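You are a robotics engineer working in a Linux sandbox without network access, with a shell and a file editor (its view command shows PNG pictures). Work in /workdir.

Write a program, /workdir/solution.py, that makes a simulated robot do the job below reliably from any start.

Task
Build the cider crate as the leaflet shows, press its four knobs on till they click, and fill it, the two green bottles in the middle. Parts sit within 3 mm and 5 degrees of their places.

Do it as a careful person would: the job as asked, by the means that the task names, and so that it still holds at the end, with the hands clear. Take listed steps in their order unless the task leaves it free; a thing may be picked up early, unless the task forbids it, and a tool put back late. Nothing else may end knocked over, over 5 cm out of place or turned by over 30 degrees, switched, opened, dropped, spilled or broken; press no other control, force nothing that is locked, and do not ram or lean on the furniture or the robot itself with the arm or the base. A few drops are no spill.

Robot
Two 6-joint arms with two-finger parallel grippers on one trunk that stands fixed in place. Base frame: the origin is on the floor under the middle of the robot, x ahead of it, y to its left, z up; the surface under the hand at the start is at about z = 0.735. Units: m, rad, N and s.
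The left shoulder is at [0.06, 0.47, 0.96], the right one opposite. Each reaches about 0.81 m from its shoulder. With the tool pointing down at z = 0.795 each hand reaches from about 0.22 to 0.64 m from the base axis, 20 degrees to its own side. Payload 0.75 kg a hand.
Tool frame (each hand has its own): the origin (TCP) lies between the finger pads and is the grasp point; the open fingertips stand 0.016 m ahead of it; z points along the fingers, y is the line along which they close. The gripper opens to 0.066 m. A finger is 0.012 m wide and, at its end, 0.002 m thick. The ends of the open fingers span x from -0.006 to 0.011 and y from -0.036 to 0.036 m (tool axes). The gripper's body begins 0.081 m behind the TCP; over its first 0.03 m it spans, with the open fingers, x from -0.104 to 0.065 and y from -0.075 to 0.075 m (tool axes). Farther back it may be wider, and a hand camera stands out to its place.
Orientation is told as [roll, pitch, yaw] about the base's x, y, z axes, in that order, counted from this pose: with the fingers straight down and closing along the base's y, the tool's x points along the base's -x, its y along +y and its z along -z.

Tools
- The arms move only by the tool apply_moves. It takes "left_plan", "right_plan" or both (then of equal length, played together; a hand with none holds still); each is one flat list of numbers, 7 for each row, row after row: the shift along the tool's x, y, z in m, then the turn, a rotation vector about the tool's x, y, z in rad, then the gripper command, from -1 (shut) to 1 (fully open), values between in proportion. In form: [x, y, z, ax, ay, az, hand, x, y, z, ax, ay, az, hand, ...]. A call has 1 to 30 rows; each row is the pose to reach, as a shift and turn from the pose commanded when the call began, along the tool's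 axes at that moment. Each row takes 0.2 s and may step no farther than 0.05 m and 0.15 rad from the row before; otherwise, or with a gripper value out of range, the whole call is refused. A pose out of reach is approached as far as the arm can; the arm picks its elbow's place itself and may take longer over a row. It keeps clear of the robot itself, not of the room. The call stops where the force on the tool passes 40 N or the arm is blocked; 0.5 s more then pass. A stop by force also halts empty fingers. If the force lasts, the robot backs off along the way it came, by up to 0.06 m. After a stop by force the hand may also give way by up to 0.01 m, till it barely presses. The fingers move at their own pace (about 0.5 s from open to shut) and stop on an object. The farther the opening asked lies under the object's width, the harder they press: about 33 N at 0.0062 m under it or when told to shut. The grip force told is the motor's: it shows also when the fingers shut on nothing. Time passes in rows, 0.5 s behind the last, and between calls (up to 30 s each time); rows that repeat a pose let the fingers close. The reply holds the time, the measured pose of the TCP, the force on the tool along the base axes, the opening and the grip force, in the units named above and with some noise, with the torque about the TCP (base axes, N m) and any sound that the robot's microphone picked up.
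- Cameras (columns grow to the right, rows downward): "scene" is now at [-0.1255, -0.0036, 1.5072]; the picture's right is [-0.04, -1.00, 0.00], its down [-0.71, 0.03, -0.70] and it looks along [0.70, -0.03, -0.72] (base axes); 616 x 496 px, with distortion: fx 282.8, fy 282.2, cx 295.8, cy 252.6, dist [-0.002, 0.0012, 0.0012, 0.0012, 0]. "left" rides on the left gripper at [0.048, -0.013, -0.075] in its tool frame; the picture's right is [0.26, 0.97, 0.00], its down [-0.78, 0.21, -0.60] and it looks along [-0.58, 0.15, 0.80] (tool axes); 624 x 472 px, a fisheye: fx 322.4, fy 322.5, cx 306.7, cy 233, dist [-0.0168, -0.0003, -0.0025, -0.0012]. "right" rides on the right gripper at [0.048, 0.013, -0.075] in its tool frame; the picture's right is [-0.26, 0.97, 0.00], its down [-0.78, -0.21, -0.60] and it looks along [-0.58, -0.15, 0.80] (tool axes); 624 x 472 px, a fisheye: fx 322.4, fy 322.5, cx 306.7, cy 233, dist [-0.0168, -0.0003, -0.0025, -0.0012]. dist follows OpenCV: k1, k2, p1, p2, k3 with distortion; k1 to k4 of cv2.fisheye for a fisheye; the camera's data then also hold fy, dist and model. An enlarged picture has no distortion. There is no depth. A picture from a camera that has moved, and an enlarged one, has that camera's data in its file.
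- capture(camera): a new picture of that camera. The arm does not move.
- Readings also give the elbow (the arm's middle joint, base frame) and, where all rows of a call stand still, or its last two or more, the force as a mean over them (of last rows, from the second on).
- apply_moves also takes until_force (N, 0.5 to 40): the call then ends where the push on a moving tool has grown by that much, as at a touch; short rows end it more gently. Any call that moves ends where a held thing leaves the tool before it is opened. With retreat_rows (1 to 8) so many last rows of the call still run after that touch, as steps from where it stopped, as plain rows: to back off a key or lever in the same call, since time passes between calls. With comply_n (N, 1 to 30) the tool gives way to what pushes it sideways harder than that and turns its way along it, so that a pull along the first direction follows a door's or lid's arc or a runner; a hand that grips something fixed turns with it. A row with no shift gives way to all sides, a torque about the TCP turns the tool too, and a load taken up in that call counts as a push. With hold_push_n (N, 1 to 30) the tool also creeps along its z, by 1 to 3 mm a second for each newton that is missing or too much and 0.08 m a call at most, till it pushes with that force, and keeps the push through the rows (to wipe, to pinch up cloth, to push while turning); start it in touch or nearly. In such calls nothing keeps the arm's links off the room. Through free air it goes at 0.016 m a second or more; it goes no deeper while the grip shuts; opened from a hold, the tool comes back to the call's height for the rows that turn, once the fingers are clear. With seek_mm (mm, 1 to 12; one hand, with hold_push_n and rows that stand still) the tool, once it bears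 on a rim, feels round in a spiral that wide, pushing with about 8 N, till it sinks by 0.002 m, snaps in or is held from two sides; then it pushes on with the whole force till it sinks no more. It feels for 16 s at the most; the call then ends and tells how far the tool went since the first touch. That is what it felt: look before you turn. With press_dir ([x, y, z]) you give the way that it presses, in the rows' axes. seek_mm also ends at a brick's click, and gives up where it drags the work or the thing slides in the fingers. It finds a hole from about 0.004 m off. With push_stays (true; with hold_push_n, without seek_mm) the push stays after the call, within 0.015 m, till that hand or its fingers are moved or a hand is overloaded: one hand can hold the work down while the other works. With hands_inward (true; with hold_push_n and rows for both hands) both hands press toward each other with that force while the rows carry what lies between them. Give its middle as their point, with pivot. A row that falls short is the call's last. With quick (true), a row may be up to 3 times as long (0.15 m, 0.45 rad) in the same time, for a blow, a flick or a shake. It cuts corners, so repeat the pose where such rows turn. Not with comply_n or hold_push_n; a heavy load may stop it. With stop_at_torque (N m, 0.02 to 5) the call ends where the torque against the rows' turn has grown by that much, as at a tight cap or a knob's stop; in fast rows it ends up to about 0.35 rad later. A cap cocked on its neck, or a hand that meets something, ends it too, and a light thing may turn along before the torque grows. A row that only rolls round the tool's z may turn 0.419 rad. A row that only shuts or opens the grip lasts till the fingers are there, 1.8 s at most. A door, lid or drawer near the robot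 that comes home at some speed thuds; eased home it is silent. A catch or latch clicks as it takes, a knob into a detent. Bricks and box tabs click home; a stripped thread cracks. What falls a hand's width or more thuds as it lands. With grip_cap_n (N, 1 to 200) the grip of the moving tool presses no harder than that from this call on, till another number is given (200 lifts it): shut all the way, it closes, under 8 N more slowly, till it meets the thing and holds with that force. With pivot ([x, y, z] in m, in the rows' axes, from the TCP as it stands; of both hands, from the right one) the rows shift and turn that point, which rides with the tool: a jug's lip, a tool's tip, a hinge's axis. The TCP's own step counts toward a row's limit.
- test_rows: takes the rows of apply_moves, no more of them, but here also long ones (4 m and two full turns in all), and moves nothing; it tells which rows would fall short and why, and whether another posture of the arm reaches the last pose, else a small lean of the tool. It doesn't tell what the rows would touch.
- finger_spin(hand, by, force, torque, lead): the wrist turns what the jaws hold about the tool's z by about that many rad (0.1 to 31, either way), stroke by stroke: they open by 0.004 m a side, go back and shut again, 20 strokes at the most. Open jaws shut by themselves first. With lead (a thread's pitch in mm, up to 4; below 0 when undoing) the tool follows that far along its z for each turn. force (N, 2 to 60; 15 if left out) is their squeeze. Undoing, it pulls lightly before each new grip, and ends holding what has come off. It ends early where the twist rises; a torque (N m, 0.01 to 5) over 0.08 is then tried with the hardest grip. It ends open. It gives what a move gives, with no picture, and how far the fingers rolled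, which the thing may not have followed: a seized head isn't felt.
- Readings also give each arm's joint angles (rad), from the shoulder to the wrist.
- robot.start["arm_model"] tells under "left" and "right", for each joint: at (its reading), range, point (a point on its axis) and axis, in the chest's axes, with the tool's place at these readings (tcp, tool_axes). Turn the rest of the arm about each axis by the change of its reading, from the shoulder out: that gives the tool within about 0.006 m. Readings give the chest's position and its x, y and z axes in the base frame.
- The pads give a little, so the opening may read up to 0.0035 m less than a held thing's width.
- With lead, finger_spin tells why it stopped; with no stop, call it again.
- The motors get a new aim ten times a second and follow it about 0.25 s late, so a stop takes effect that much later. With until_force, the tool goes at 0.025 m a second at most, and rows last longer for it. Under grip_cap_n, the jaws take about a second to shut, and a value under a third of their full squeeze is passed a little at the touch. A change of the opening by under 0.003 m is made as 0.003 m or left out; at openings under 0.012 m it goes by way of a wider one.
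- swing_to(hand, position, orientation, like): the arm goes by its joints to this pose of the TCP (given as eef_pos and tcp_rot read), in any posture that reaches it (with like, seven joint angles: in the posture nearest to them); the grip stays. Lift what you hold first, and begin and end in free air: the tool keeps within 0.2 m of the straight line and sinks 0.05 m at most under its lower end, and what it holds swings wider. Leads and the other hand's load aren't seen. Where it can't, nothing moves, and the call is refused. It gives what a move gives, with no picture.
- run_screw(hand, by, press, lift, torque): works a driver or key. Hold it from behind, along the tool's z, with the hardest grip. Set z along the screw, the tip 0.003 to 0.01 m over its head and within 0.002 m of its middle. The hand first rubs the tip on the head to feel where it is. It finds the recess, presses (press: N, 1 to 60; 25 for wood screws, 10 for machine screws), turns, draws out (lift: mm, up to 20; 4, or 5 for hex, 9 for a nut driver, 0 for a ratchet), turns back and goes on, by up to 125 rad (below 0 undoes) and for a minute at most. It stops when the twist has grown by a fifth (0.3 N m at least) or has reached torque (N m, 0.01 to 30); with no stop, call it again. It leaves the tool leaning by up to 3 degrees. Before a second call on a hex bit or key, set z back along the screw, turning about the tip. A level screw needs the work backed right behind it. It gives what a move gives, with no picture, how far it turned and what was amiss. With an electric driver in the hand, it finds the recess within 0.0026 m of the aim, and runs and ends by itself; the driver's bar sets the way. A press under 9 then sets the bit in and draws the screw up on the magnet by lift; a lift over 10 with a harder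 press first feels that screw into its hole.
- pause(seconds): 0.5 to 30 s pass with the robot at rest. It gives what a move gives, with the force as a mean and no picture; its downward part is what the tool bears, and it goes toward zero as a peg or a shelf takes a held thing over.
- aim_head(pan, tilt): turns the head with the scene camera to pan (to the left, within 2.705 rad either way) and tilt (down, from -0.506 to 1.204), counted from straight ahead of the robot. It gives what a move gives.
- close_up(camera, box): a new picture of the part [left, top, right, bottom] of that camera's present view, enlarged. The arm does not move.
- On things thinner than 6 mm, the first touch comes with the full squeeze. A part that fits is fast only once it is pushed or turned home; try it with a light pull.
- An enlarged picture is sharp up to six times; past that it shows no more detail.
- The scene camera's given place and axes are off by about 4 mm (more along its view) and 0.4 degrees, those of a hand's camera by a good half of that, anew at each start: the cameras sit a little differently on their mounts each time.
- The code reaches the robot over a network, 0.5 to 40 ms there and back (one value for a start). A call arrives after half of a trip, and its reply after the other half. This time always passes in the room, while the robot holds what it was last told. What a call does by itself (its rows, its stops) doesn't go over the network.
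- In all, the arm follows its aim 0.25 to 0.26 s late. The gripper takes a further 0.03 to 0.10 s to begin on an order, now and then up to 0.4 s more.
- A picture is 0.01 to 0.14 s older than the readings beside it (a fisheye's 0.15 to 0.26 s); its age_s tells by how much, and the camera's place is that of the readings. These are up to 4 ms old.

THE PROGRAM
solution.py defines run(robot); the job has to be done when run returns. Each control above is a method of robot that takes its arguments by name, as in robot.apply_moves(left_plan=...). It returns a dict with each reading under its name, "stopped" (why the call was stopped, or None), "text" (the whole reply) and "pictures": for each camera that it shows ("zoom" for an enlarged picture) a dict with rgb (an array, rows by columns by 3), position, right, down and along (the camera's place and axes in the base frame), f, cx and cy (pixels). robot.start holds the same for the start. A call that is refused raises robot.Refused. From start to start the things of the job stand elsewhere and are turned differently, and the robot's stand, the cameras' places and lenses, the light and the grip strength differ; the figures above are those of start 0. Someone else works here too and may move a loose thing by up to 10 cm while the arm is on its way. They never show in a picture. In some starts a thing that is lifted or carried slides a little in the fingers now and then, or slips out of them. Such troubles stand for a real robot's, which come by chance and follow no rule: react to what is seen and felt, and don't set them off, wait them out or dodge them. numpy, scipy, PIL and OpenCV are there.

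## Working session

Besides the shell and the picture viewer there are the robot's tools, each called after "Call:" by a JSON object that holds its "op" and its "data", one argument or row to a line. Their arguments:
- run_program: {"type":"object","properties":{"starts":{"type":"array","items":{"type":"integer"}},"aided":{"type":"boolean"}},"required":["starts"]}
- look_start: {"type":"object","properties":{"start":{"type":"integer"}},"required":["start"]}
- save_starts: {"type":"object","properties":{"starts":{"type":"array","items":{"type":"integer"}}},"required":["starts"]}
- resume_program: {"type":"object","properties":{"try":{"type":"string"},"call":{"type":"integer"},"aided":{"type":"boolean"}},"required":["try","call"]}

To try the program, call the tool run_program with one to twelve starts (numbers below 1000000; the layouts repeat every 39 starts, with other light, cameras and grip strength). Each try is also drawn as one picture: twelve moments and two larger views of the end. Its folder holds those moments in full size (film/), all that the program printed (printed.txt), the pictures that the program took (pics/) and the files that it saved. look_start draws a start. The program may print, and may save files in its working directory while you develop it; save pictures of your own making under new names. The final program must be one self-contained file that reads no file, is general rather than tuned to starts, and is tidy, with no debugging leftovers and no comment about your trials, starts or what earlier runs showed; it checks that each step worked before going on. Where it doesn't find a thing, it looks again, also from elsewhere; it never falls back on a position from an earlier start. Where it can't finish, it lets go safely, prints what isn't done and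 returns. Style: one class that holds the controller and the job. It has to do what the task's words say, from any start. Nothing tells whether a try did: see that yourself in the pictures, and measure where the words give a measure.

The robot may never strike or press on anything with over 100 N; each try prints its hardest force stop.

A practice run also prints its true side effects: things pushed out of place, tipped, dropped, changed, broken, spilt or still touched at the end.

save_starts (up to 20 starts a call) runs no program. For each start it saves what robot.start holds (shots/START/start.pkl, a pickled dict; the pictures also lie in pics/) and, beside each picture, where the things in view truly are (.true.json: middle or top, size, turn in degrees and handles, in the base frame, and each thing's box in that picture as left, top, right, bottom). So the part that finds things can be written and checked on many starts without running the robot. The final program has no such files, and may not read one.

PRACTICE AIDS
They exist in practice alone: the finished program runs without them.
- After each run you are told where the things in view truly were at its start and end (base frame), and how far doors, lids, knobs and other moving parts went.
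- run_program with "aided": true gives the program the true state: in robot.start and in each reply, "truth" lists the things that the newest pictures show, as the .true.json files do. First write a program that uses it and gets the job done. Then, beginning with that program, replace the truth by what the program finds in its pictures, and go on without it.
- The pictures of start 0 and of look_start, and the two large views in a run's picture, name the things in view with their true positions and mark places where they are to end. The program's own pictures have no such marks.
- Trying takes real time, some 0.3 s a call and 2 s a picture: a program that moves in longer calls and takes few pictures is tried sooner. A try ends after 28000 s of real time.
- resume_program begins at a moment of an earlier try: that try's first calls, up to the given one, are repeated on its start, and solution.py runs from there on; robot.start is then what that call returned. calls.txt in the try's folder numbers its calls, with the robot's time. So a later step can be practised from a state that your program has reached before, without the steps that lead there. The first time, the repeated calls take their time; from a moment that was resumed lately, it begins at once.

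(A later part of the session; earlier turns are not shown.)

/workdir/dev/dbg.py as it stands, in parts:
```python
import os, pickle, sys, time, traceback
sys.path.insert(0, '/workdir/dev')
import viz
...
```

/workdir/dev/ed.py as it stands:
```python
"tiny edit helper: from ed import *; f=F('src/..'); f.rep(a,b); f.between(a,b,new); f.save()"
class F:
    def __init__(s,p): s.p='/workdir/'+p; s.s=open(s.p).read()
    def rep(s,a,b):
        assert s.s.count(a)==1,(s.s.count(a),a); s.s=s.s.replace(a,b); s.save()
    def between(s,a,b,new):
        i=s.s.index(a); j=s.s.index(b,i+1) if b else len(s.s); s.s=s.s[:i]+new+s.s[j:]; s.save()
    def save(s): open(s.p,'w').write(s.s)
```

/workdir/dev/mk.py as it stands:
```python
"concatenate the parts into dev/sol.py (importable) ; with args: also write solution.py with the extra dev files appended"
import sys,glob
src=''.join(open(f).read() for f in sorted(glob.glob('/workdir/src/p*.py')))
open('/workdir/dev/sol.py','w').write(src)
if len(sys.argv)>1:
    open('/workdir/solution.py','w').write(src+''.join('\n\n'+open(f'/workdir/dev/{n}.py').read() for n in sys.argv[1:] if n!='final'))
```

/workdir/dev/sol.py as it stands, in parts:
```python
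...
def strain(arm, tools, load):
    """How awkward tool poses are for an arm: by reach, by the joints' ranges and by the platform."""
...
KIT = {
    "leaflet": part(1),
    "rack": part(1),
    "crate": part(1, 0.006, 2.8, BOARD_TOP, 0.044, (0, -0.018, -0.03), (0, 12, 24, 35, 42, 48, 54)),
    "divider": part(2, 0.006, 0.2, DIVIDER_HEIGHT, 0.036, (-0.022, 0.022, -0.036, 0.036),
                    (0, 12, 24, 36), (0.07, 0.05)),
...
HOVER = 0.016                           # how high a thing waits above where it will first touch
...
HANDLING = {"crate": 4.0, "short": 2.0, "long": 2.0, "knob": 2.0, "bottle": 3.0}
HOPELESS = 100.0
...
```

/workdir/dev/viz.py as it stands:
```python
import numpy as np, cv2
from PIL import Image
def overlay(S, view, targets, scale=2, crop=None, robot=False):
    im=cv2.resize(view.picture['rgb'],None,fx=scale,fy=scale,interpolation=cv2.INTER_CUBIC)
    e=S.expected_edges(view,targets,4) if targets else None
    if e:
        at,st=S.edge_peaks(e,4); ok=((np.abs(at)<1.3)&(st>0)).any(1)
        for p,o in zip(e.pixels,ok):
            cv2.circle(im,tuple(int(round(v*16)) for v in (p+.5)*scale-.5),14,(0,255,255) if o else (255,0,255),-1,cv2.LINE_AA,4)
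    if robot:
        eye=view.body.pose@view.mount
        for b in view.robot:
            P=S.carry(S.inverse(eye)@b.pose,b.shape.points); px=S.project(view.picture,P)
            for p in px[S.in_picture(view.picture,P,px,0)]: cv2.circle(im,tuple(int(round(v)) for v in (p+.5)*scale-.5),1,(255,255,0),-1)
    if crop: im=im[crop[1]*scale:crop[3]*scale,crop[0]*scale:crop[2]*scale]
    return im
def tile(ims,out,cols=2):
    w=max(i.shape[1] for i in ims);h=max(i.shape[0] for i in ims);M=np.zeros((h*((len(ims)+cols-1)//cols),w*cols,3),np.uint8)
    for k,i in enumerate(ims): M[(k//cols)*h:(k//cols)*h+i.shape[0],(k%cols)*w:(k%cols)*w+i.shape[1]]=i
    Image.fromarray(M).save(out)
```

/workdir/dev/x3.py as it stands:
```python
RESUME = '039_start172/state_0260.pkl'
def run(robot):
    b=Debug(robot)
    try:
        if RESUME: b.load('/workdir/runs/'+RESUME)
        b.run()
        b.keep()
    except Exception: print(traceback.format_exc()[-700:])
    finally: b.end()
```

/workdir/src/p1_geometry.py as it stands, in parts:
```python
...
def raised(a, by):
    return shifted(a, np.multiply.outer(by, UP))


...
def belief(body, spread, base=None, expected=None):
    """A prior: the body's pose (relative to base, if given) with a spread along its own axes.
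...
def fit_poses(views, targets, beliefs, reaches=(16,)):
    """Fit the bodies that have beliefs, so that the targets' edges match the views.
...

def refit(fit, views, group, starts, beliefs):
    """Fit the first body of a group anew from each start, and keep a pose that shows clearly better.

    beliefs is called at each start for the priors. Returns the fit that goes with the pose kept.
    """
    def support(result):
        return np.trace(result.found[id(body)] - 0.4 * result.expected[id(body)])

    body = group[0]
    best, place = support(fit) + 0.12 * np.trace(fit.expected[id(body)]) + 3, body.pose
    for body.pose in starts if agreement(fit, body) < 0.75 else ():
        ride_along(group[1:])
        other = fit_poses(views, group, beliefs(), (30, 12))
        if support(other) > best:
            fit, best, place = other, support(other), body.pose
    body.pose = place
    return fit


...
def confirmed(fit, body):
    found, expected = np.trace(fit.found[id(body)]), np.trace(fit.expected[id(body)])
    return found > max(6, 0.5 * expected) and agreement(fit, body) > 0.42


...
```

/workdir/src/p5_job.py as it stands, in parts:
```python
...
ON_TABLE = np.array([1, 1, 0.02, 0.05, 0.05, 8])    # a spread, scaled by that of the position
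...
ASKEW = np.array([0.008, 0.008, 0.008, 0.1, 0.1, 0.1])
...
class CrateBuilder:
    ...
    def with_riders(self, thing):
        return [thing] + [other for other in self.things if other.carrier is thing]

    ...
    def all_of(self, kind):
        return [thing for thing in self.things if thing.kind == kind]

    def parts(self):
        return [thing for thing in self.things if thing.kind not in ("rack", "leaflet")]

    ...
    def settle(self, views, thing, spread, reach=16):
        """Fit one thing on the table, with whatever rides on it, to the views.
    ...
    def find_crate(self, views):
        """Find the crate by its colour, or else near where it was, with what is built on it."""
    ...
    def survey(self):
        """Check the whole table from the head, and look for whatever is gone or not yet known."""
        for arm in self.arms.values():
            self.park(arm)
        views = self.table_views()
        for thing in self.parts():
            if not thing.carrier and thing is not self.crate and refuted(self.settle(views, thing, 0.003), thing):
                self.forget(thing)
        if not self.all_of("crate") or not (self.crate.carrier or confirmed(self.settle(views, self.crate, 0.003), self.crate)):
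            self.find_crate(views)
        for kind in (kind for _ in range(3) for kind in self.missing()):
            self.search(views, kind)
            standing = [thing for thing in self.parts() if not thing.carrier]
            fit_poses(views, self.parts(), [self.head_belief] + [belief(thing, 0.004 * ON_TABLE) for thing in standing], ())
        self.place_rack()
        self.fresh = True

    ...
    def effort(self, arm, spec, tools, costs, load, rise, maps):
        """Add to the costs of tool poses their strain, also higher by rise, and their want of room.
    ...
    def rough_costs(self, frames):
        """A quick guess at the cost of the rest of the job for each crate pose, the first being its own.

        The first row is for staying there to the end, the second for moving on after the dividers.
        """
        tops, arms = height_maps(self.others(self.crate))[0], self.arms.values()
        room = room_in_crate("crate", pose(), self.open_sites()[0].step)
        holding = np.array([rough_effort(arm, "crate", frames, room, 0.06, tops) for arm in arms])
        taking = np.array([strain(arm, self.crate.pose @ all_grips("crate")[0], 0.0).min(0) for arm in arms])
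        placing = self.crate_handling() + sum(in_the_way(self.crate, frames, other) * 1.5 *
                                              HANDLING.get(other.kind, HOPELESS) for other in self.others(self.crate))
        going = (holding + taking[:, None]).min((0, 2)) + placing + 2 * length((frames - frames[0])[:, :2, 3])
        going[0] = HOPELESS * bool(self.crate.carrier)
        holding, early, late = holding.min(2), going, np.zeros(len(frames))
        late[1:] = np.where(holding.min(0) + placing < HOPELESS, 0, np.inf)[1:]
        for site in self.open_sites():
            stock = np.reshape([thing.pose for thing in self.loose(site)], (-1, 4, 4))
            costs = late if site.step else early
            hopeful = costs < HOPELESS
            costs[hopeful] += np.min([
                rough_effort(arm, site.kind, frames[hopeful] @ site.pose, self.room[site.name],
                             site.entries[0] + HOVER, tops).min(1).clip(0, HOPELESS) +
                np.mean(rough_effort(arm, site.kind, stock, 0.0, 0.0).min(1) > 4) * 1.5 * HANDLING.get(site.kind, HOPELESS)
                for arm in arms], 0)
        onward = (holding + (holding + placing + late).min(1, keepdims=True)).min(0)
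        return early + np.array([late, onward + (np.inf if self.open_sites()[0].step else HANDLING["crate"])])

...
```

Call:
{"op": "resume_program", "data": {
  "try": "039_start172",
  "call": 260,
  "aided": true
}}

```text
start 172: the program ran to its end; ended at 677 s after 174 calls; force stops 0; side effects: none; picture: runs/041_start172/film.png
truly, at the start (base frame, m): crate floor middle [0.538, 0.098, 0.785], turned -84.0 degrees; short slat middle [0.566, 0.28, 0.744], turned 11.0 degrees; long slat middle [0.315, 0.407, 0.744], turned -90.0 degrees; short slat middle [0.548, 0.345, 0.744], turned -7.0 degrees; long slat middle [0.388, 0.418, 0.744], turned -86.0 degrees; short slat middle [0.579, 0.397, 0.744], turned 2.0 degrees; long slat middle [0.271, 0.095, 0.744], turned -84.0 degrees; short slat middle [0.507, 0.576, 0.744], turned 43.0 degrees; long slat middle [0.396, 0.089, 0.744], turned -86.0 degrees; cross divider middle [0.34, -0.08, 0.773], turned 0.0 degrees; cross divider middle [0.34, -0.13, 0.773], turned 0.0 degrees; stubby cider bottle middle [0.477, -0.09, 0.82], turned -83.0 degrees; stubby apple juice bottle middle [0.48, -0.198, 0.82], turned -112.0 degrees; stubby cider bottle middle [0.465, -0.286, 0.82], turned -100.0 degrees; stubby cider bottle middle [0.583, -0.096, 0.82], turned -73.0 degrees; stubby apple juice bottle middle [0.602, -0.21, 0.82], turned -90.0 degrees
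truly, at the end (base frame, m): crate floor middle [0.364, 0.082, 0.785], turned 0.0 degrees; short slat middle [0.474, 0.082, 0.794], turned -90.0 degrees; long slat middle [0.363, 0.005, 0.812], turned 180.0 degrees; short slat middle [0.475, 0.081, 0.758], turned 90.0 degrees; long slat middle [0.363, 0.007, 0.776], turned 0.0 degrees; short slat middle [0.254, 0.083, 0.794], turned -90.0 degrees; long slat middle [0.364, 0.159, 0.812], turned 0.0 degrees; short slat middle [0.254, 0.083, 0.758], turned -90.0 degrees; long slat middle [0.365, 0.158, 0.776], turned 0.0 degrees; cross divider middle [0.399, 0.082, 0.779], turned 90.0 degrees; cross divider middle [0.331, 0.083, 0.779], turned 90.0 degrees; stubby cider bottle middle [0.477, -0.09, 0.82], turned -83.0 degrees; stubby apple juice bottle middle [0.48, -0.198, 0.82], turned -112.0 degrees; stubby cider bottle middle [0.465, -0.286, 0.82], turned -100.0 degrees; stubby cider bottle middle [0.583, -0.096, 0.82], turned -73.0 degrees; stubby apple juice bottle middle [0.602, -0.21, 0.82], turned -90.0 degrees
real 386 s, in calls 354 s; open sites 10
```

```bash
cd /workdir; grep -E "WAY|INSPECT|TROUBLE|lower|\] *crate" runs/041_start172/log.txt | cut -c1-130 | sed 's/  */ /g' | head -70
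```

```text
[260 429s] WAY left long (2, 0, 0.076) cost 0.1 lean 0 (0.5656 0.4736 0.7350 yaw 0.6 tilt 0.0) (0.3667 0.1530 0.7670 yaw 0.0 tilt
[266 461s] lower 3 calls, ends [ 1.3 0.5 -1. ] [0.1 9.1 0.4]
[272 469s] crate [-0.6 -0.2 -0. ] [ 0. -0. 0.1] sd [0.1 0.1 0. ] 1046/1088 0.96
[278 477s] lower 6 calls, ends [-0.5 0.4 52.7] [ 2.8 1.5 -0.3]
[284 484s] lower 6 calls, ends [0.7 0.4 0. ] [-0.4 -5.5 -1.7]
[289 488s] crate [-0.3 2.7 -0. ] [ 0. 0. -3.1] sd [0.1 0. 0. ] 885/983 0.87
[289 488s] INSPECT long 0.25 [ 0.4 -0.6 0. ] [-0. -0. -0.]
[289 488s] WAY left long (2, 0, -0.076) cost 0.4 lean 10 (0.3926 0.4129 0.7350 yaw -85.9 tilt 0.0) (0.3656 0.0045 0.7670 yaw -0.2
[294 498s] lower 3 calls, ends [-0.7 -0.5 -0.2] [-0.7 -2.6 4.5]
[300 507s] crate [ 0.1 -0.3 -0. ] [-0. 0. -0.8] sd [0.1 0.1 0. ] 983/1069 0.89
[308 516s] lower 8 calls, ends [ 1.4 0.4 53.5] [-5.5 -1.8 1.4]
[314 523s] lower 6 calls, ends [-0.4 0.1 -0.5] [-0.8 1.5 -1.6]
[319 527s] crate [-0.5 -1.8 -0. ] [-0. 0. -2.3] sd [0.1 0.1 0. ] 827/954 0.84
[319 527s] INSPECT long 0.29 [-0.7 0.5 -0.3] [0. 0. 0.]
[319 527s] WAY left short (3, -0.11, 0) cost 0.5 lean 0 (0.5831 0.3904 0.7350 yaw -178.2 tilt 0.0) (0.2554 0.0781 0.7850 yaw 89.7
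[326 539s] lower 4 calls, ends [0.2 0.3 0.2] [-1.1 -2.2 -1.2]
[332 548s] crate [-0.1 0.3 -0. ] [0. 0. 1.2] sd [0.1 0.1 0. ] 857/983 0.83
[338 555s] lower 6 calls, ends [ 0.7 -0.5 36.2] [ 1.3 -0.5 -1.5]
[342 560s] lower 4 calls, ends [ 1.4 0.6 -0.1] [2.3 1.7 2.9]
[347 563s] crate [ 0.4 0.6 -0. ] [0. 0. 2.1] sd [0.1 0.1 0. ] 774/874 0.82
[347 563s] INSPECT short 0.26 [0.1 0.6 0.4] [-0. -0.1 -0. ]
[347 563s] WAY left short (3, 0.11, 0) cost 0.5 lean 10 (0.5693 0.2735 0.7350 yaw -169.4 tilt 0.0) (0.4747 0.0780 0.7850 yaw 89.8
[353 574s] lower 3 calls, ends [-1.6 0.6 -0.9] [ 6.2 14.3 2.7]
[359 582s] crate [-0.2 -0.4 -0. ] [-0. -0. -1.] sd [0.1 0. 0. ] 1278/1427 0.85
[367 592s] lower 8 calls, ends [-0.4 -0.3 34.9] [ 5.9 -0.5 -1.1]
[371 596s] lower 4 calls, ends [-0.8 -0.2 0.6] [-0.9 -0.1 1.1]
[376 600s] crate [ 0.4 -0.4 -0. ] [-0. -0. -6.8] sd [0.1 0. 0. ] 1145/1278 0.85
[376 600s] INSPECT short 0.21 [0.5 0.3 0.1] [-0. 0.1 0.3]
[376 600s] WAY left long (4, 0, 0.076) cost 0.0 lean 0 (0.3810 0.6655 0.7350 yaw -151.6 tilt 0.0) (0.3666 0.1535 0.8030 yaw 179.4
[382 612s] lower 3 calls, ends [-1.5 -0.3 -0.1] [-2.8 4.8 -4.1]
[388 622s] crate [ 0.1 -0. -0. ] [ 0. -0. 0.1] sd [0.1 0.1 0. ] 1102/1195 0.90
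[398 634s] lower 10 calls, ends [-0.1 -0.6 16.3] [-0.8 0.5 0.6]
[400 636s] lower 2 calls, ends [-0.5 -2.4 0.9] [-8.1 -5.3 1.7]
[405 640s] crate [ 0.2 -1. -0. ] [ 0. -0. 0.7] sd [0.1 0. 0. ] 1039/1162 0.88
[405 640s] INSPECT long 0.17 [ 0.4 -0.3 -0. ] [ 0. 0.1 -0.1]
[405 640s] WAY left long (4, 0, -0.076) cost 0.4 lean 10 (0.3198 0.4023 0.7350 yaw -90.7 tilt 0.0) (0.3654 0.0015 0.8030 yaw 179.
[410 649s] lower 3 calls, ends [-0.5 0.4 0.2] [-0.3 -4. 2.1]
[416 658s] crate [0.1 0.2 0. ] [ 0. -0. -0.2] sd [0.1 0.1 0. ] 1038/1119 0.91
[427 671s] lower 11 calls, ends [ 0.2 -0.4 16.4] [3.2 2.8 3.1]
[429 673s] lower 2 calls, ends [ 0.2 0.3 -0.4] [-1.3 0.1 2.4]
[434 677s] crate [ 0.4 -0. 0. ] [ 0. -0. -0.3] sd [0.1 0.1 0. ] 977/1131 0.84
[434 677s] INSPECT long 0.31 [ 0.6 0.7 -0. ] [-0. -0.1 0. ]
```

```bash
cd /workdir; sed -i "s#^RESUME = .*#RESUME = None#" dev/x3.py; python dev/mk.py final; wc solution.py; awk 'length>120{print FILENAME":"FNR": "length": "$0}' src/*.py | cut -c1-210; python - <<'E'
import re,ast
s=open('/workdir/solution.py').read(); t=ast.parse(s)
names=set()
for n in ast.walk(t):
    if isinstance(n,(ast.FunctionDef,)): names.add(n.name)
for n in t.body:
    if isinstance(n,ast.Assign):
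        for x in ast.walk(n.targets[0]):
            if isinstance(x,ast.Name): names.add(x.id)
    if isinstance(n,(ast.Import,ast.ImportFrom)):
        names|={a.asname or a.name for a in n.names}
print([n for n in names if len(re.findall(r'\b'+n+r'\b',s))<2])
E
```

```text
  2224  14040 116903 solution.py
src/p5_job.py:333: 128:         if not self.all_of("crate") or not (self.crate.carrier or confirmed(self.settle(views, self.crate, 0.003), self.crate)):
src/p5_job.py:338: 124:             fit_poses(views, self.parts(), [self.head_belief] + [belief(thing, 0.004 * ON_TABLE) for thing in standing], ())
src/p5_job.py:511: 124:             totals = self.effort(arm, spec, ends @ grips[:, None], costs[:, None] + penalties, load, max(rise, clear), maps)
src/p5_job.py:512: 122:             ways += [Record(arm=arm, thing=thing, spec=spec, grip=grip, site=None, final=False, goal=ends[total.argmin()],
src/p5_job.py:559: 138:             give = np.array([(self.room[site.name] + strain(arm, raised(frame @ site.pose, site.entries[0] + HOVER) @ grips, load)).min(0)
src/p5_job.py:606: 122:                 for bottle, thing in product(self.all_of("bottle"), things) if not bottle.carrier and bottle is not thing]
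src/p5_job.py:674: 123:                 np.mean(rough_effort(arm, site.kind, stock, 0.0, 0.0).min(1) > 4) * 1.5 * HANDLING.get(site.kind, HOPELESS)
src/p5_job.py:801: 127:             totals = self.effort(arm, KIT["knob"], raised(tools, 0.002), 2.5 * np.sqrt(costs) + 0.5 * turning, 0.0, 0.03, maps)
src/p5_job.py:882: 121:         own = refit(fit, fit.views, self.with_riders(thing), raised(thing.pose, heights), lambda: [belief(thing, ASKEW)])
['__init__']
```

```bash
cd /workdir; cat > /tmp/e2.py <<'E'
import sys; sys.path.insert(0,'/workdir/dev')
from ed import *
f=F('src/p5_job.py')
f.rep('''        if not self.all_of("crate") or not (self.crate.carrier or confirmed(self.settle(views, self.crate, 0.003), self.crate)):
            self.find_crate(views)
''','''        crate = self.crate
        if not (self.all_of("crate") and (crate.carrier or confirmed(self.settle(views, crate, 0.003), crate))):
            self.find_crate(views)
''')
f.rep('''            standing = [thing for thing in self.parts() if not thing.carrier]
            fit_poses(views, self.parts(), [self.head_belief] + [belief(thing, 0.004 * ON_TABLE) for thing in standing], ())
''','''            standing = [belief(thing, 0.004 * ON_TABLE) for thing in self.parts() if not thing.carrier]
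            fit_poses(views, self.parts(), [self.head_belief, *standing], ())
''')
f.rep('''            totals = self.effort(arm, spec, ends @ grips[:, None], costs[:, None] + penalties, load, max(rise, clear), maps)
            ways += [Record(arm=arm, thing=thing, spec=spec, grip=grip, site=None, final=False, goal=ends[total.argmin()],
                            rise=rise, choice=total.argmin() // len(turns), cost=total.min())
''','''            totals = self.effort(arm, spec, ends @ grips[:, None], costs[:, None] + penalties, load,
                                 max(rise, clear), maps)
            ways += [Record(arm=arm, thing=thing, spec=spec, grip=grip, site=None, final=False, rise=rise,
                            goal=ends[total.argmin()], choice=total.argmin() // len(turns), cost=total.min())
''')
f.rep('''            give = np.array([(self.room[site.name] + strain(arm, raised(frame @ site.pose, site.entries[0] + HOVER) @ grips, load)).min(0)
                             for site in sites])
''','''            give = np.array([strain(arm, raised(frame @ site.pose, site.entries[0] + HOVER) @ grips, load) +
                             self.room[site.name] for site in sites]).min(1)
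''')
f.rep('''                for bottle, thing in product(self.all_of("bottle"), things) if not bottle.carrier and bottle is not thing]
''','''                for bottle, thing in product(self.all_of("bottle"), things)
                if not bottle.carrier and bottle is not thing]
''')
f.rep('''            hopeful = costs < HOPELESS
''','''            hopeful, relay = costs < HOPELESS, 1.5 * HANDLING.get(site.kind, HOPELESS)
''')
f.rep('''.min(1) > 4) * 1.5 * HANDLING.get(site.kind, HOPELESS)
''','''.min(1) > 4) * relay
''')
f.rep('''            totals = self.effort(arm, KIT["knob"], raised(tools, 0.002), 2.5 * np.sqrt(costs) + 0.5 * turning, 0.0, 0.03, maps)
''','''            totals = self.effort(arm, KIT["knob"], raised(tools, 0.002), 2.5 * np.sqrt(costs) + 0.5 * turning,
                                 0.0, 0.03, maps)
''')
f.rep('''        own = refit(fit, fit.views, self.with_riders(thing), raised(thing.pose, heights), lambda: [belief(thing, ASKEW)])
''','''        own = refit(fit, self.with_riders(thing), raised(thing.pose, heights), lambda: [belief(thing, ASKEW)])
''')
f.rep('''        refit(fit, fit.views, self.with_riders(thing),
''','''        refit(fit, self.with_riders(thing),
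''')
f=F('src/p1_geometry.py')
f.rep('''def refit(fit, views, group, starts, beliefs):
    """Fit the first body of a group anew from each start, and keep a pose that shows clearly better.
''','''def refit(fit, group, starts, beliefs):
    """Fit the first body of a group anew from each start, and keep a pose that shows clearly better.
''')
f.rep('''    body = group[0]
    best, place''','''    body, views = group[0], fit.views
    best, place''')
E
python /tmp/e2.py; grep -n "refit" dev/dbg.py; python dev/mk.py; python dev/mk.py dbg x3; OMP_NUM_THREADS=1 timeout 500 python dev/kin.py 3 2>&1 | tail -2 | cut -c1-200; cp -r src dev/src_bak_10; python -c "print([(n,n%39) for n in range(200,240)])"
```

```text
                                                        ^^^^^
AttributeError: 'Kin' object has no attribute 'way'
[(200, 5), (201, 6), (202, 7), (203, 8), (204, 9), (205, 10), (206, 11), (207, 12), (208, 13), (209, 14), (210, 15), (211, 16), (212, 17), (213, 18), (214, 19), (215, 20), (216, 21), (217, 22), (218, 23), (219, 24), (220, 25), (221, 26), (222, 27), (223, 28), (224, 29), (225, 30), (226, 31), (227, 32), (228, 33), (229, 34), (230, 35), (231, 36), (232, 37), (233, 38), (234, 0), (235, 1), (236, 2), (237, 3), (238, 4), (239, 5)]
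```

```bash
cd /workdir; cat dev/kin.py | head -50; cat dev/kall
```

```text
"planner on a layout, with perfect arms and no vision"
import sys,pickle,time; sys.path[:0]=['/workdir/dev']
from sol import *
def w(T): return '(%.3f %.3f %.0f)'%(*T[:2,3],np.degrees(yaw_of(T)))
class Kin(CrateBuilder):
    def __init__(s,n):
        st=pickle.load(open(f'/workdir/shots/{n}/start.pkl','rb')); super().__init__(Record(start=st)); s.log=[]
        L,table=pickle.load(open(f'/workdir/lay/{n}.pkl','rb')); s.table=table.astype(np.float32)
        for k,g,P in L:
            o=body_of(SHAPES[g or k],P,k); o.glass=g
            s.things.append(o)
        s.crate=s.all_of('crate')[0]; rng=np.random.default_rng(n)
        for a in s.arms.values(): s.follow(a,[joints_for(a,s.rest_pose(a))])
    def follow(s,arm,joints,free=True,push=0):
        arm.joints=np.array(joints[-1]); arm.opening=KIT[arm.held.kind].width if arm.held else arm.grip; arm.reading=link_poses(arm,arm.joints)[2]; s.update_links(arm)
    def lower(s,arm,frame,goal,stops,span): s.follow(arm,[joints_for(arm,goal@inverse(frame))]); return 0
    def set_grip(s,arm,o): arm.grip=o; arm.opening=o or s.way.spec.width
    def press(s,knob): knob.pressed=True
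    def rehearse(s,st,p,lim):
        t=time.time(); r=super().rehearse(st,p,lim); s.log.append('{%s%s=%.0f %.0fs}'%('P'*int(p),w(st),r,time.time()-t)); return r
    def look(s,arm,beliefs=(),scene=None): return Record(found={id(t):99*np.eye(3) for t in s.things},expected={id(t):99*np.eye(3) for t in s.things})
    def inspect(s,way,base,target): return 0
    def measure_held(s,arm,bases): pass
    def drag(s,t): p=t.pose; super().drag(t); s.log.append('DRAG'+t.kind+w(p)+w(t.pose))
    def survey(s): pass
    def pick(s,way):
        s.way=way; lean=np.degrees(np.pi-tilt_of(way.grip)); a=way.arm
        far=max(length(wrist_of(a,T)) for T in (raised(way.thing.pose@way.grip,.03),raised(way.goal@way.grip,way.rise)))
        tag=(way.thing.kind[:2] if way.final else '@'*bool(way.site)+way.thing.kind.upper())
        s.log.append('%s%s%.0f:%.1f'%(tag,'<>'[a.name=='right'],lean,way.cost)+('' if way.site else w(way.thing.pose)+w(way.goal))+('!%.3f'%far if far>.583 else '')+('~slide' if burden(a,way.thing.pose@way.grip,s.weight(way.thing))>TOP_BURDEN else ''))
        s.worst=max(getattr(s,'worst',0),way.cost); super().pick(way)
if __name__=='__main__':
  for n in map(int,sys.argv[1:]):
    t=time.time(); b=Kin(n); k=0
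    fails=0
    while b.open_sites() and k<60 and fails<3:
        try: b.advance(); k+=1
        except RuntimeError as e: b.log.append('DEAD '+b.open_sites()[0].kind); b.station=None; fails+=1
    if b.open_sites(): b.log.append('FAIL %d'%len(b.open_sites()))
    print(n,'%.0fs'%(time.time()-t),k,'worst %.1f'%getattr(b,'worst',0),' '.join(b.log),flush=True)
#!/bin/bash
cd /workdir; export OMP_NUM_THREADS=1
python dev/kin.py $(seq 0 2 38) > v/k1.txt 2>&1 & python dev/kin.py $(seq 1 2 37) > v/k2.txt 2>&1; wait
cat v/k1.txt v/k2.txt | sort -n | python -c "
import sys,re
for l in sys.stdin:
    p=l.split(); print(' '.join(p[:5]), len(re.findall(r'\)=(\d+)',l)), [int(v) for v in re.findall(r'\)=(\d+)',l) if int(v)<200], 'CR'*l.count('CRATE'), 'DEAD'*l.count('DEAD'), 'DRAG'*l.count('DRAG'), 'FAIL'+l.split('FAIL')[1].strip() if 'FAIL' in l else '', 'slide'*l.count('slide'), '@'*l.count('@'))
"
```

```bash
cd /workdir && ls && ls runs | tail -20
```

```text
dev
lay
mont.py
pics
runs
shots
solution.py
src
start0
sv
v
038_start141
038_start142
038_start143
038_start145
038_start146
038_start147
039_start149
039_start152
039_start153
039_start155
039_start156
039_start157
039_start158
039_start161
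039_start172
039_start185
039_start186
039_start190
040_start158
041_start172
```

```bash
cd /workdir && cat dev/mk.py && cat dev/x3.py && wc -l src/*.py solution.py
```

```text
"concatenate the parts into dev/sol.py (importable) ; with args: also write solution.py with the extra dev files appended"
import sys,glob
src=''.join(open(f).read() for f in sorted(glob.glob('/workdir/src/p*.py')))
open('/workdir/dev/sol.py','w').write(src)
if len(sys.argv)>1:
    open('/workdir/solution.py','w').write(src+''.join('\n\n'+open(f'/workdir/dev/{n}.py').read() for n in sys.argv[1:] if n!='final'))
RESUME = None
def run(robot):
    b=Debug(robot)
    try:
        if RESUME: b.load('/workdir/runs/'+RESUME)
        b.run()
        b.keep()
    except Exception: print(traceback.format_exc()[-700:])
    finally: b.end()
   596 src/p1_geometry.py
   133 src/p2_finding.py
   257 src/p3_arms.py
   137 src/p4_kit.py
  1105 src/p5_job.py
  2337 solution.py
  4565 total
```

```bash
cd /workdir && python dev/mk.py dbg x3 && python -m pyflakes dev/sol.py 2>&1 | head; python -c "import ast;ast.parse(open('solution.py').read())"; diff -r dev/src_bak_9 src | grep -c '^[<>]'; cat dev/dbg.py
```

```text
python3.13: No module named pyflakes
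167
import os, pickle, sys, time, traceback
sys.path.insert(0, '/workdir/dev')
import viz
np.set_printoptions(precision=1, suppress=True, linewidth=200)
S = Record(**globals())
LOG = open('log.txt', 'w', buffering=1)
MOVES = open('moves.pkl', 'wb')
def sc(r, t): return '%d/%d %.2f' % (np.trace(r.found[id(t)]), np.trace(r.expected[id(t)]), agreement(r, t))
def mm(a): return np.round(1e3*np.asarray(a), 1)
def where(T): return '(%.4f %.4f %.4f yaw %.1f tilt %.1f)' % (*T[:3,3], np.degrees(yaw_of(T)), np.degrees(min(tilt_of(T), np.pi-tilt_of(T))))
class Spy:
    def __init__(s, r): s.r = r; s.start = r.start; s.Refused = r.Refused; s.n = 0; s.last = r.start; s.spent = 0; s.truth = []
    def __getattr__(s, name):
        def f(**k):
            s.n += 1; t = time.time(); out = getattr(s.r, name)(**k); s.spent += time.time() - t
            if 'time' in out: s.last = out
            if out.get('truth') and name in ('capture', 'close_up'): s.truth += out['truth']['things'] if isinstance(out['truth'], dict) else out['truth']
            if out.get('stopped'): print('   !! call', s.n, name, 'STOPPED', out['stopped'], file=LOG)
            for line in out.get('text', '').split('\n'):
                if any(w in line.lower() for w in ('sound', 'heard', 'microphone', 'click', 'thud')): print('   ~~ call', s.n, line, [k for k in out if not k.startswith(('left', 'right'))], file=LOG)
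            return out
        return f
class Debug(CrateBuilder):
    def __init__(s, robot): super().__init__(Spy(robot)); s.t0 = time.time()
    def say(s, *a): print('[%d %.0fs]' % (s.robot.n, s.robot.last['time']), *a, file=LOG)
    def send(s, arm, commands, **options):
        q = arm.joints; r = super().send(arm, commands, **options)
        pickle.dump(dict(n=s.robot.n, arm=arm.name, q0=q, q=arm.joints, aims=joints_of(arm, np.array(commands)), F=arm.force, T=r[arm.name+'_torque'], load=arm.load, stopped=r['stopped'], opening=arm.opening, grip=r[arm.name+'_gripper_force']), MOVES); MOVES.flush()
        return r
    def follow(s, arm, joints, free=True, push=0.0):
        r = super().follow(arm, joints, free, push); T = true_tool(arm, np.array(joints[-1]), arm.errors)
        s.say('     ', arm.name[0], len(joints), 'rows' if free else 'ROWS', 'z %.1f' % (1e3*(arm.hand.pose[2,3]-TABLE)), 'miss', mm(arm.hand.pose[:3,3]-T[:3,3]), mm(turn_of(arm.hand.pose @ inverse(T))), 'F', arm.force, 'open %.1f' % (1e3*arm.opening), *(['push', push] if push else []))
        return r
    def lower(s, arm, frame, goal, stops, span):
        n = s.robot.n; h = super().lower(arm, frame, goal, stops, span); here = arm.hand.pose @ frame
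        s.say('    lower', s.robot.n - n, 'calls, ends', mm((here-goal)[:3,3]), mm(turn_of(here @ inverse(goal))))
        return h
    def look(s, arm, beliefs=(), scene=()):
        h = arm.hand.pose; bodies = [x for x in s.parts() if any(x is b.body or x is b.base for b in beliefs)]; old = [b.pose for b in bodies]
        before = pickle.dumps((s.things, s.arms, s.head, s.crate, arm.name, beliefs)); s.robot.truth = []; r = super().look(arm, beliefs, scene)
        if s.robot.truth: pickle.dump(s.robot.truth, open('truth_%04d.pkl' % s.robot.n, 'wb'))
        pickle.dump((before, [v.picture for v in r.views]), open('look_%04d.pkl' % s.robot.n, 'wb'))
        bad = [t.kind + ' ' + sc(r, t) for t in s.parts() if refuted(r, t)]
        s.say('    look', arm.name[0], 'hand', mm(arm.hand.pose[:3,3]-h[:3,3]), mm(turn_of(arm.hand.pose @ inverse(h))), sc(r, arm.hand),
              'all %d/%d' % (np.trace(sum(r.found.values())), np.trace(sum(r.expected.values()))), *(['REFUTED', bad] if bad else []))
        for b, o in zip(bodies, old):
            s.say('         ', b.kind, mm((b.pose-o)[:3,3]), mm(turn_of(b.pose @ inverse(o))), 'sd', mm(np.sqrt(np.diag(r.scatter[id(b)]))[:3]), sc(r, b))
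        viz.tile([viz.overlay(S, v, s.parts() + [arm.hand], 1) for v in r.views], 'look_%04d.jpg' % s.robot.n, len(r.views))
        return r
    def transfer(s, way):
        s.say('WAY', way.arm.name, way.thing.kind, way.site.name if way.site else '-', '' if way.final else 'RELAY', 'cost %.1f lean %.0f' % (way.cost, 180-np.degrees(tilt_of(way.grip))), where(way.thing.pose), where(way.goal))
        super().transfer(way)
        if way.site: s.say('PLACED', way.thing.kind, way.final)
    def inspect(s, way, base, target):
        r = super().inspect(way, base, target); e = inverse(base.pose @ target) @ way.thing.pose
        s.say('INSPECT', way.thing.kind, '%.2f' % r, mm(e[:3,3]), np.degrees(turn_of(e))); return r
    def straighten(s, way, target, shove=None): s.say('STRAIGHTEN', '' if shove is None else 'SHOVE'); super().straighten(way, target, shove)
    def sight(s, d):
        r = super().sight(d); s.say('SIGHT', d.site, '%.1f' % np.degrees(r)); return r
    def rub(s, arm, t, shift):
        p = t.pose; s.say('DRAG', t.kind, t.on_edge, where(p), mm(shift)); super().rub(arm, t, shift); s.say('DRAGGED', t.on_edge, where(t.pose), any(t is o for o in s.things))
    def press(s, knob):
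        s.say('PRESS', knob.site)
        try: super().press(knob)
        finally: s.say('PRESSED', s.snapped)
    def rehearse(s, st, p, lim):
        t = time.time(); r = super().rehearse(st, p, lim); s.scores.append('%s%.0f' % ('P' * int(p), r)); return r
    def choose_station(s, n):
        s.scores = []; r = super().choose_station(n)
        if n > 8: s.say('STATION', 'passing' * int(s.passing), where(s.station), '%.1f' % r, len(s.scores), ' '.join(s.scores[:6]))
        return r
    def recover(s):
        try: super().recover()
        except Exception as e: s.say('TROUBLE in recover', repr(e)); raise
    def table_views(s):
        before = pickle.dumps((s.things, s.arms, s.head, s.crate)); v = super().table_views()
        pickle.dump((before, [x.picture for x in v]), open('table_%04d.pkl' % s.robot.n, 'wb')); return v
    def keep(s): pickle.dump({k: v for k, v in vars(s).items() if k != 'robot' and not callable(v)}, open('state_%04d.pkl' % s.robot.n, 'wb'))
    def advance(s):
        s.keep()
        try: super().advance()
        except Exception as e: s.say('TROUBLE', repr(e), '' if isinstance(e, RuntimeError) else traceback.format_exc()); raise
    def load(s, f):
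        vars(s).update(pickle.load(open(f, 'rb'))); s.robot.n = int(f[-8:-4]); s.t0 = time.time()
        s.room = {site.name: room_in_crate(site.kind, site.pose, site.step) for site in SITES}
        for t in s.things: t.on_edge = getattr(t, 'on_edge', False); t.square = getattr(t, 'square', False); t.shape = SHAPES[(t.glass or t.kind) + ' on edge' * t.on_edge]
        for a in s.arms.values(): a.failures = getattr(a, 'failures', [])
        ride_along(s.things)
    def survey(s):
        old = list(s.things); P = [t.pose for t in old]
        try: super().survey()
        finally: s.say('SURVEY head', mm(twist(inverse(s.head_belief.expected) @ s.head.pose)), 'new', [(t.kind, where(t.pose)) for t in s.things if t.kind != 'rack' and not any(t is o for o in old)] if old else len(s.things), 'gone', [(o.kind, where(p)) for o, p in zip(old, P) if o.kind != 'rack' and not any(t is o for t in s.things)],
                       'moved', [(o.kind, mm((o.pose-p)[:2,3]).tolist()) for o, p in zip(old, P) if length((o.pose-p)[:2,3]) > .003 and not o.carrier], 'missing', s.missing())
    def end(s):
        print(*['  %s %s %s %s' % (t.kind, t.glass or '', t.site or '', where(t.pose)) for t in s.things], sep='\n', file=open('things.txt', 'w'))
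        print('real %.0f s, in calls %.0f s; open sites %d' % (time.time()-s.t0, s.robot.spent, len(s.open_sites())))
```

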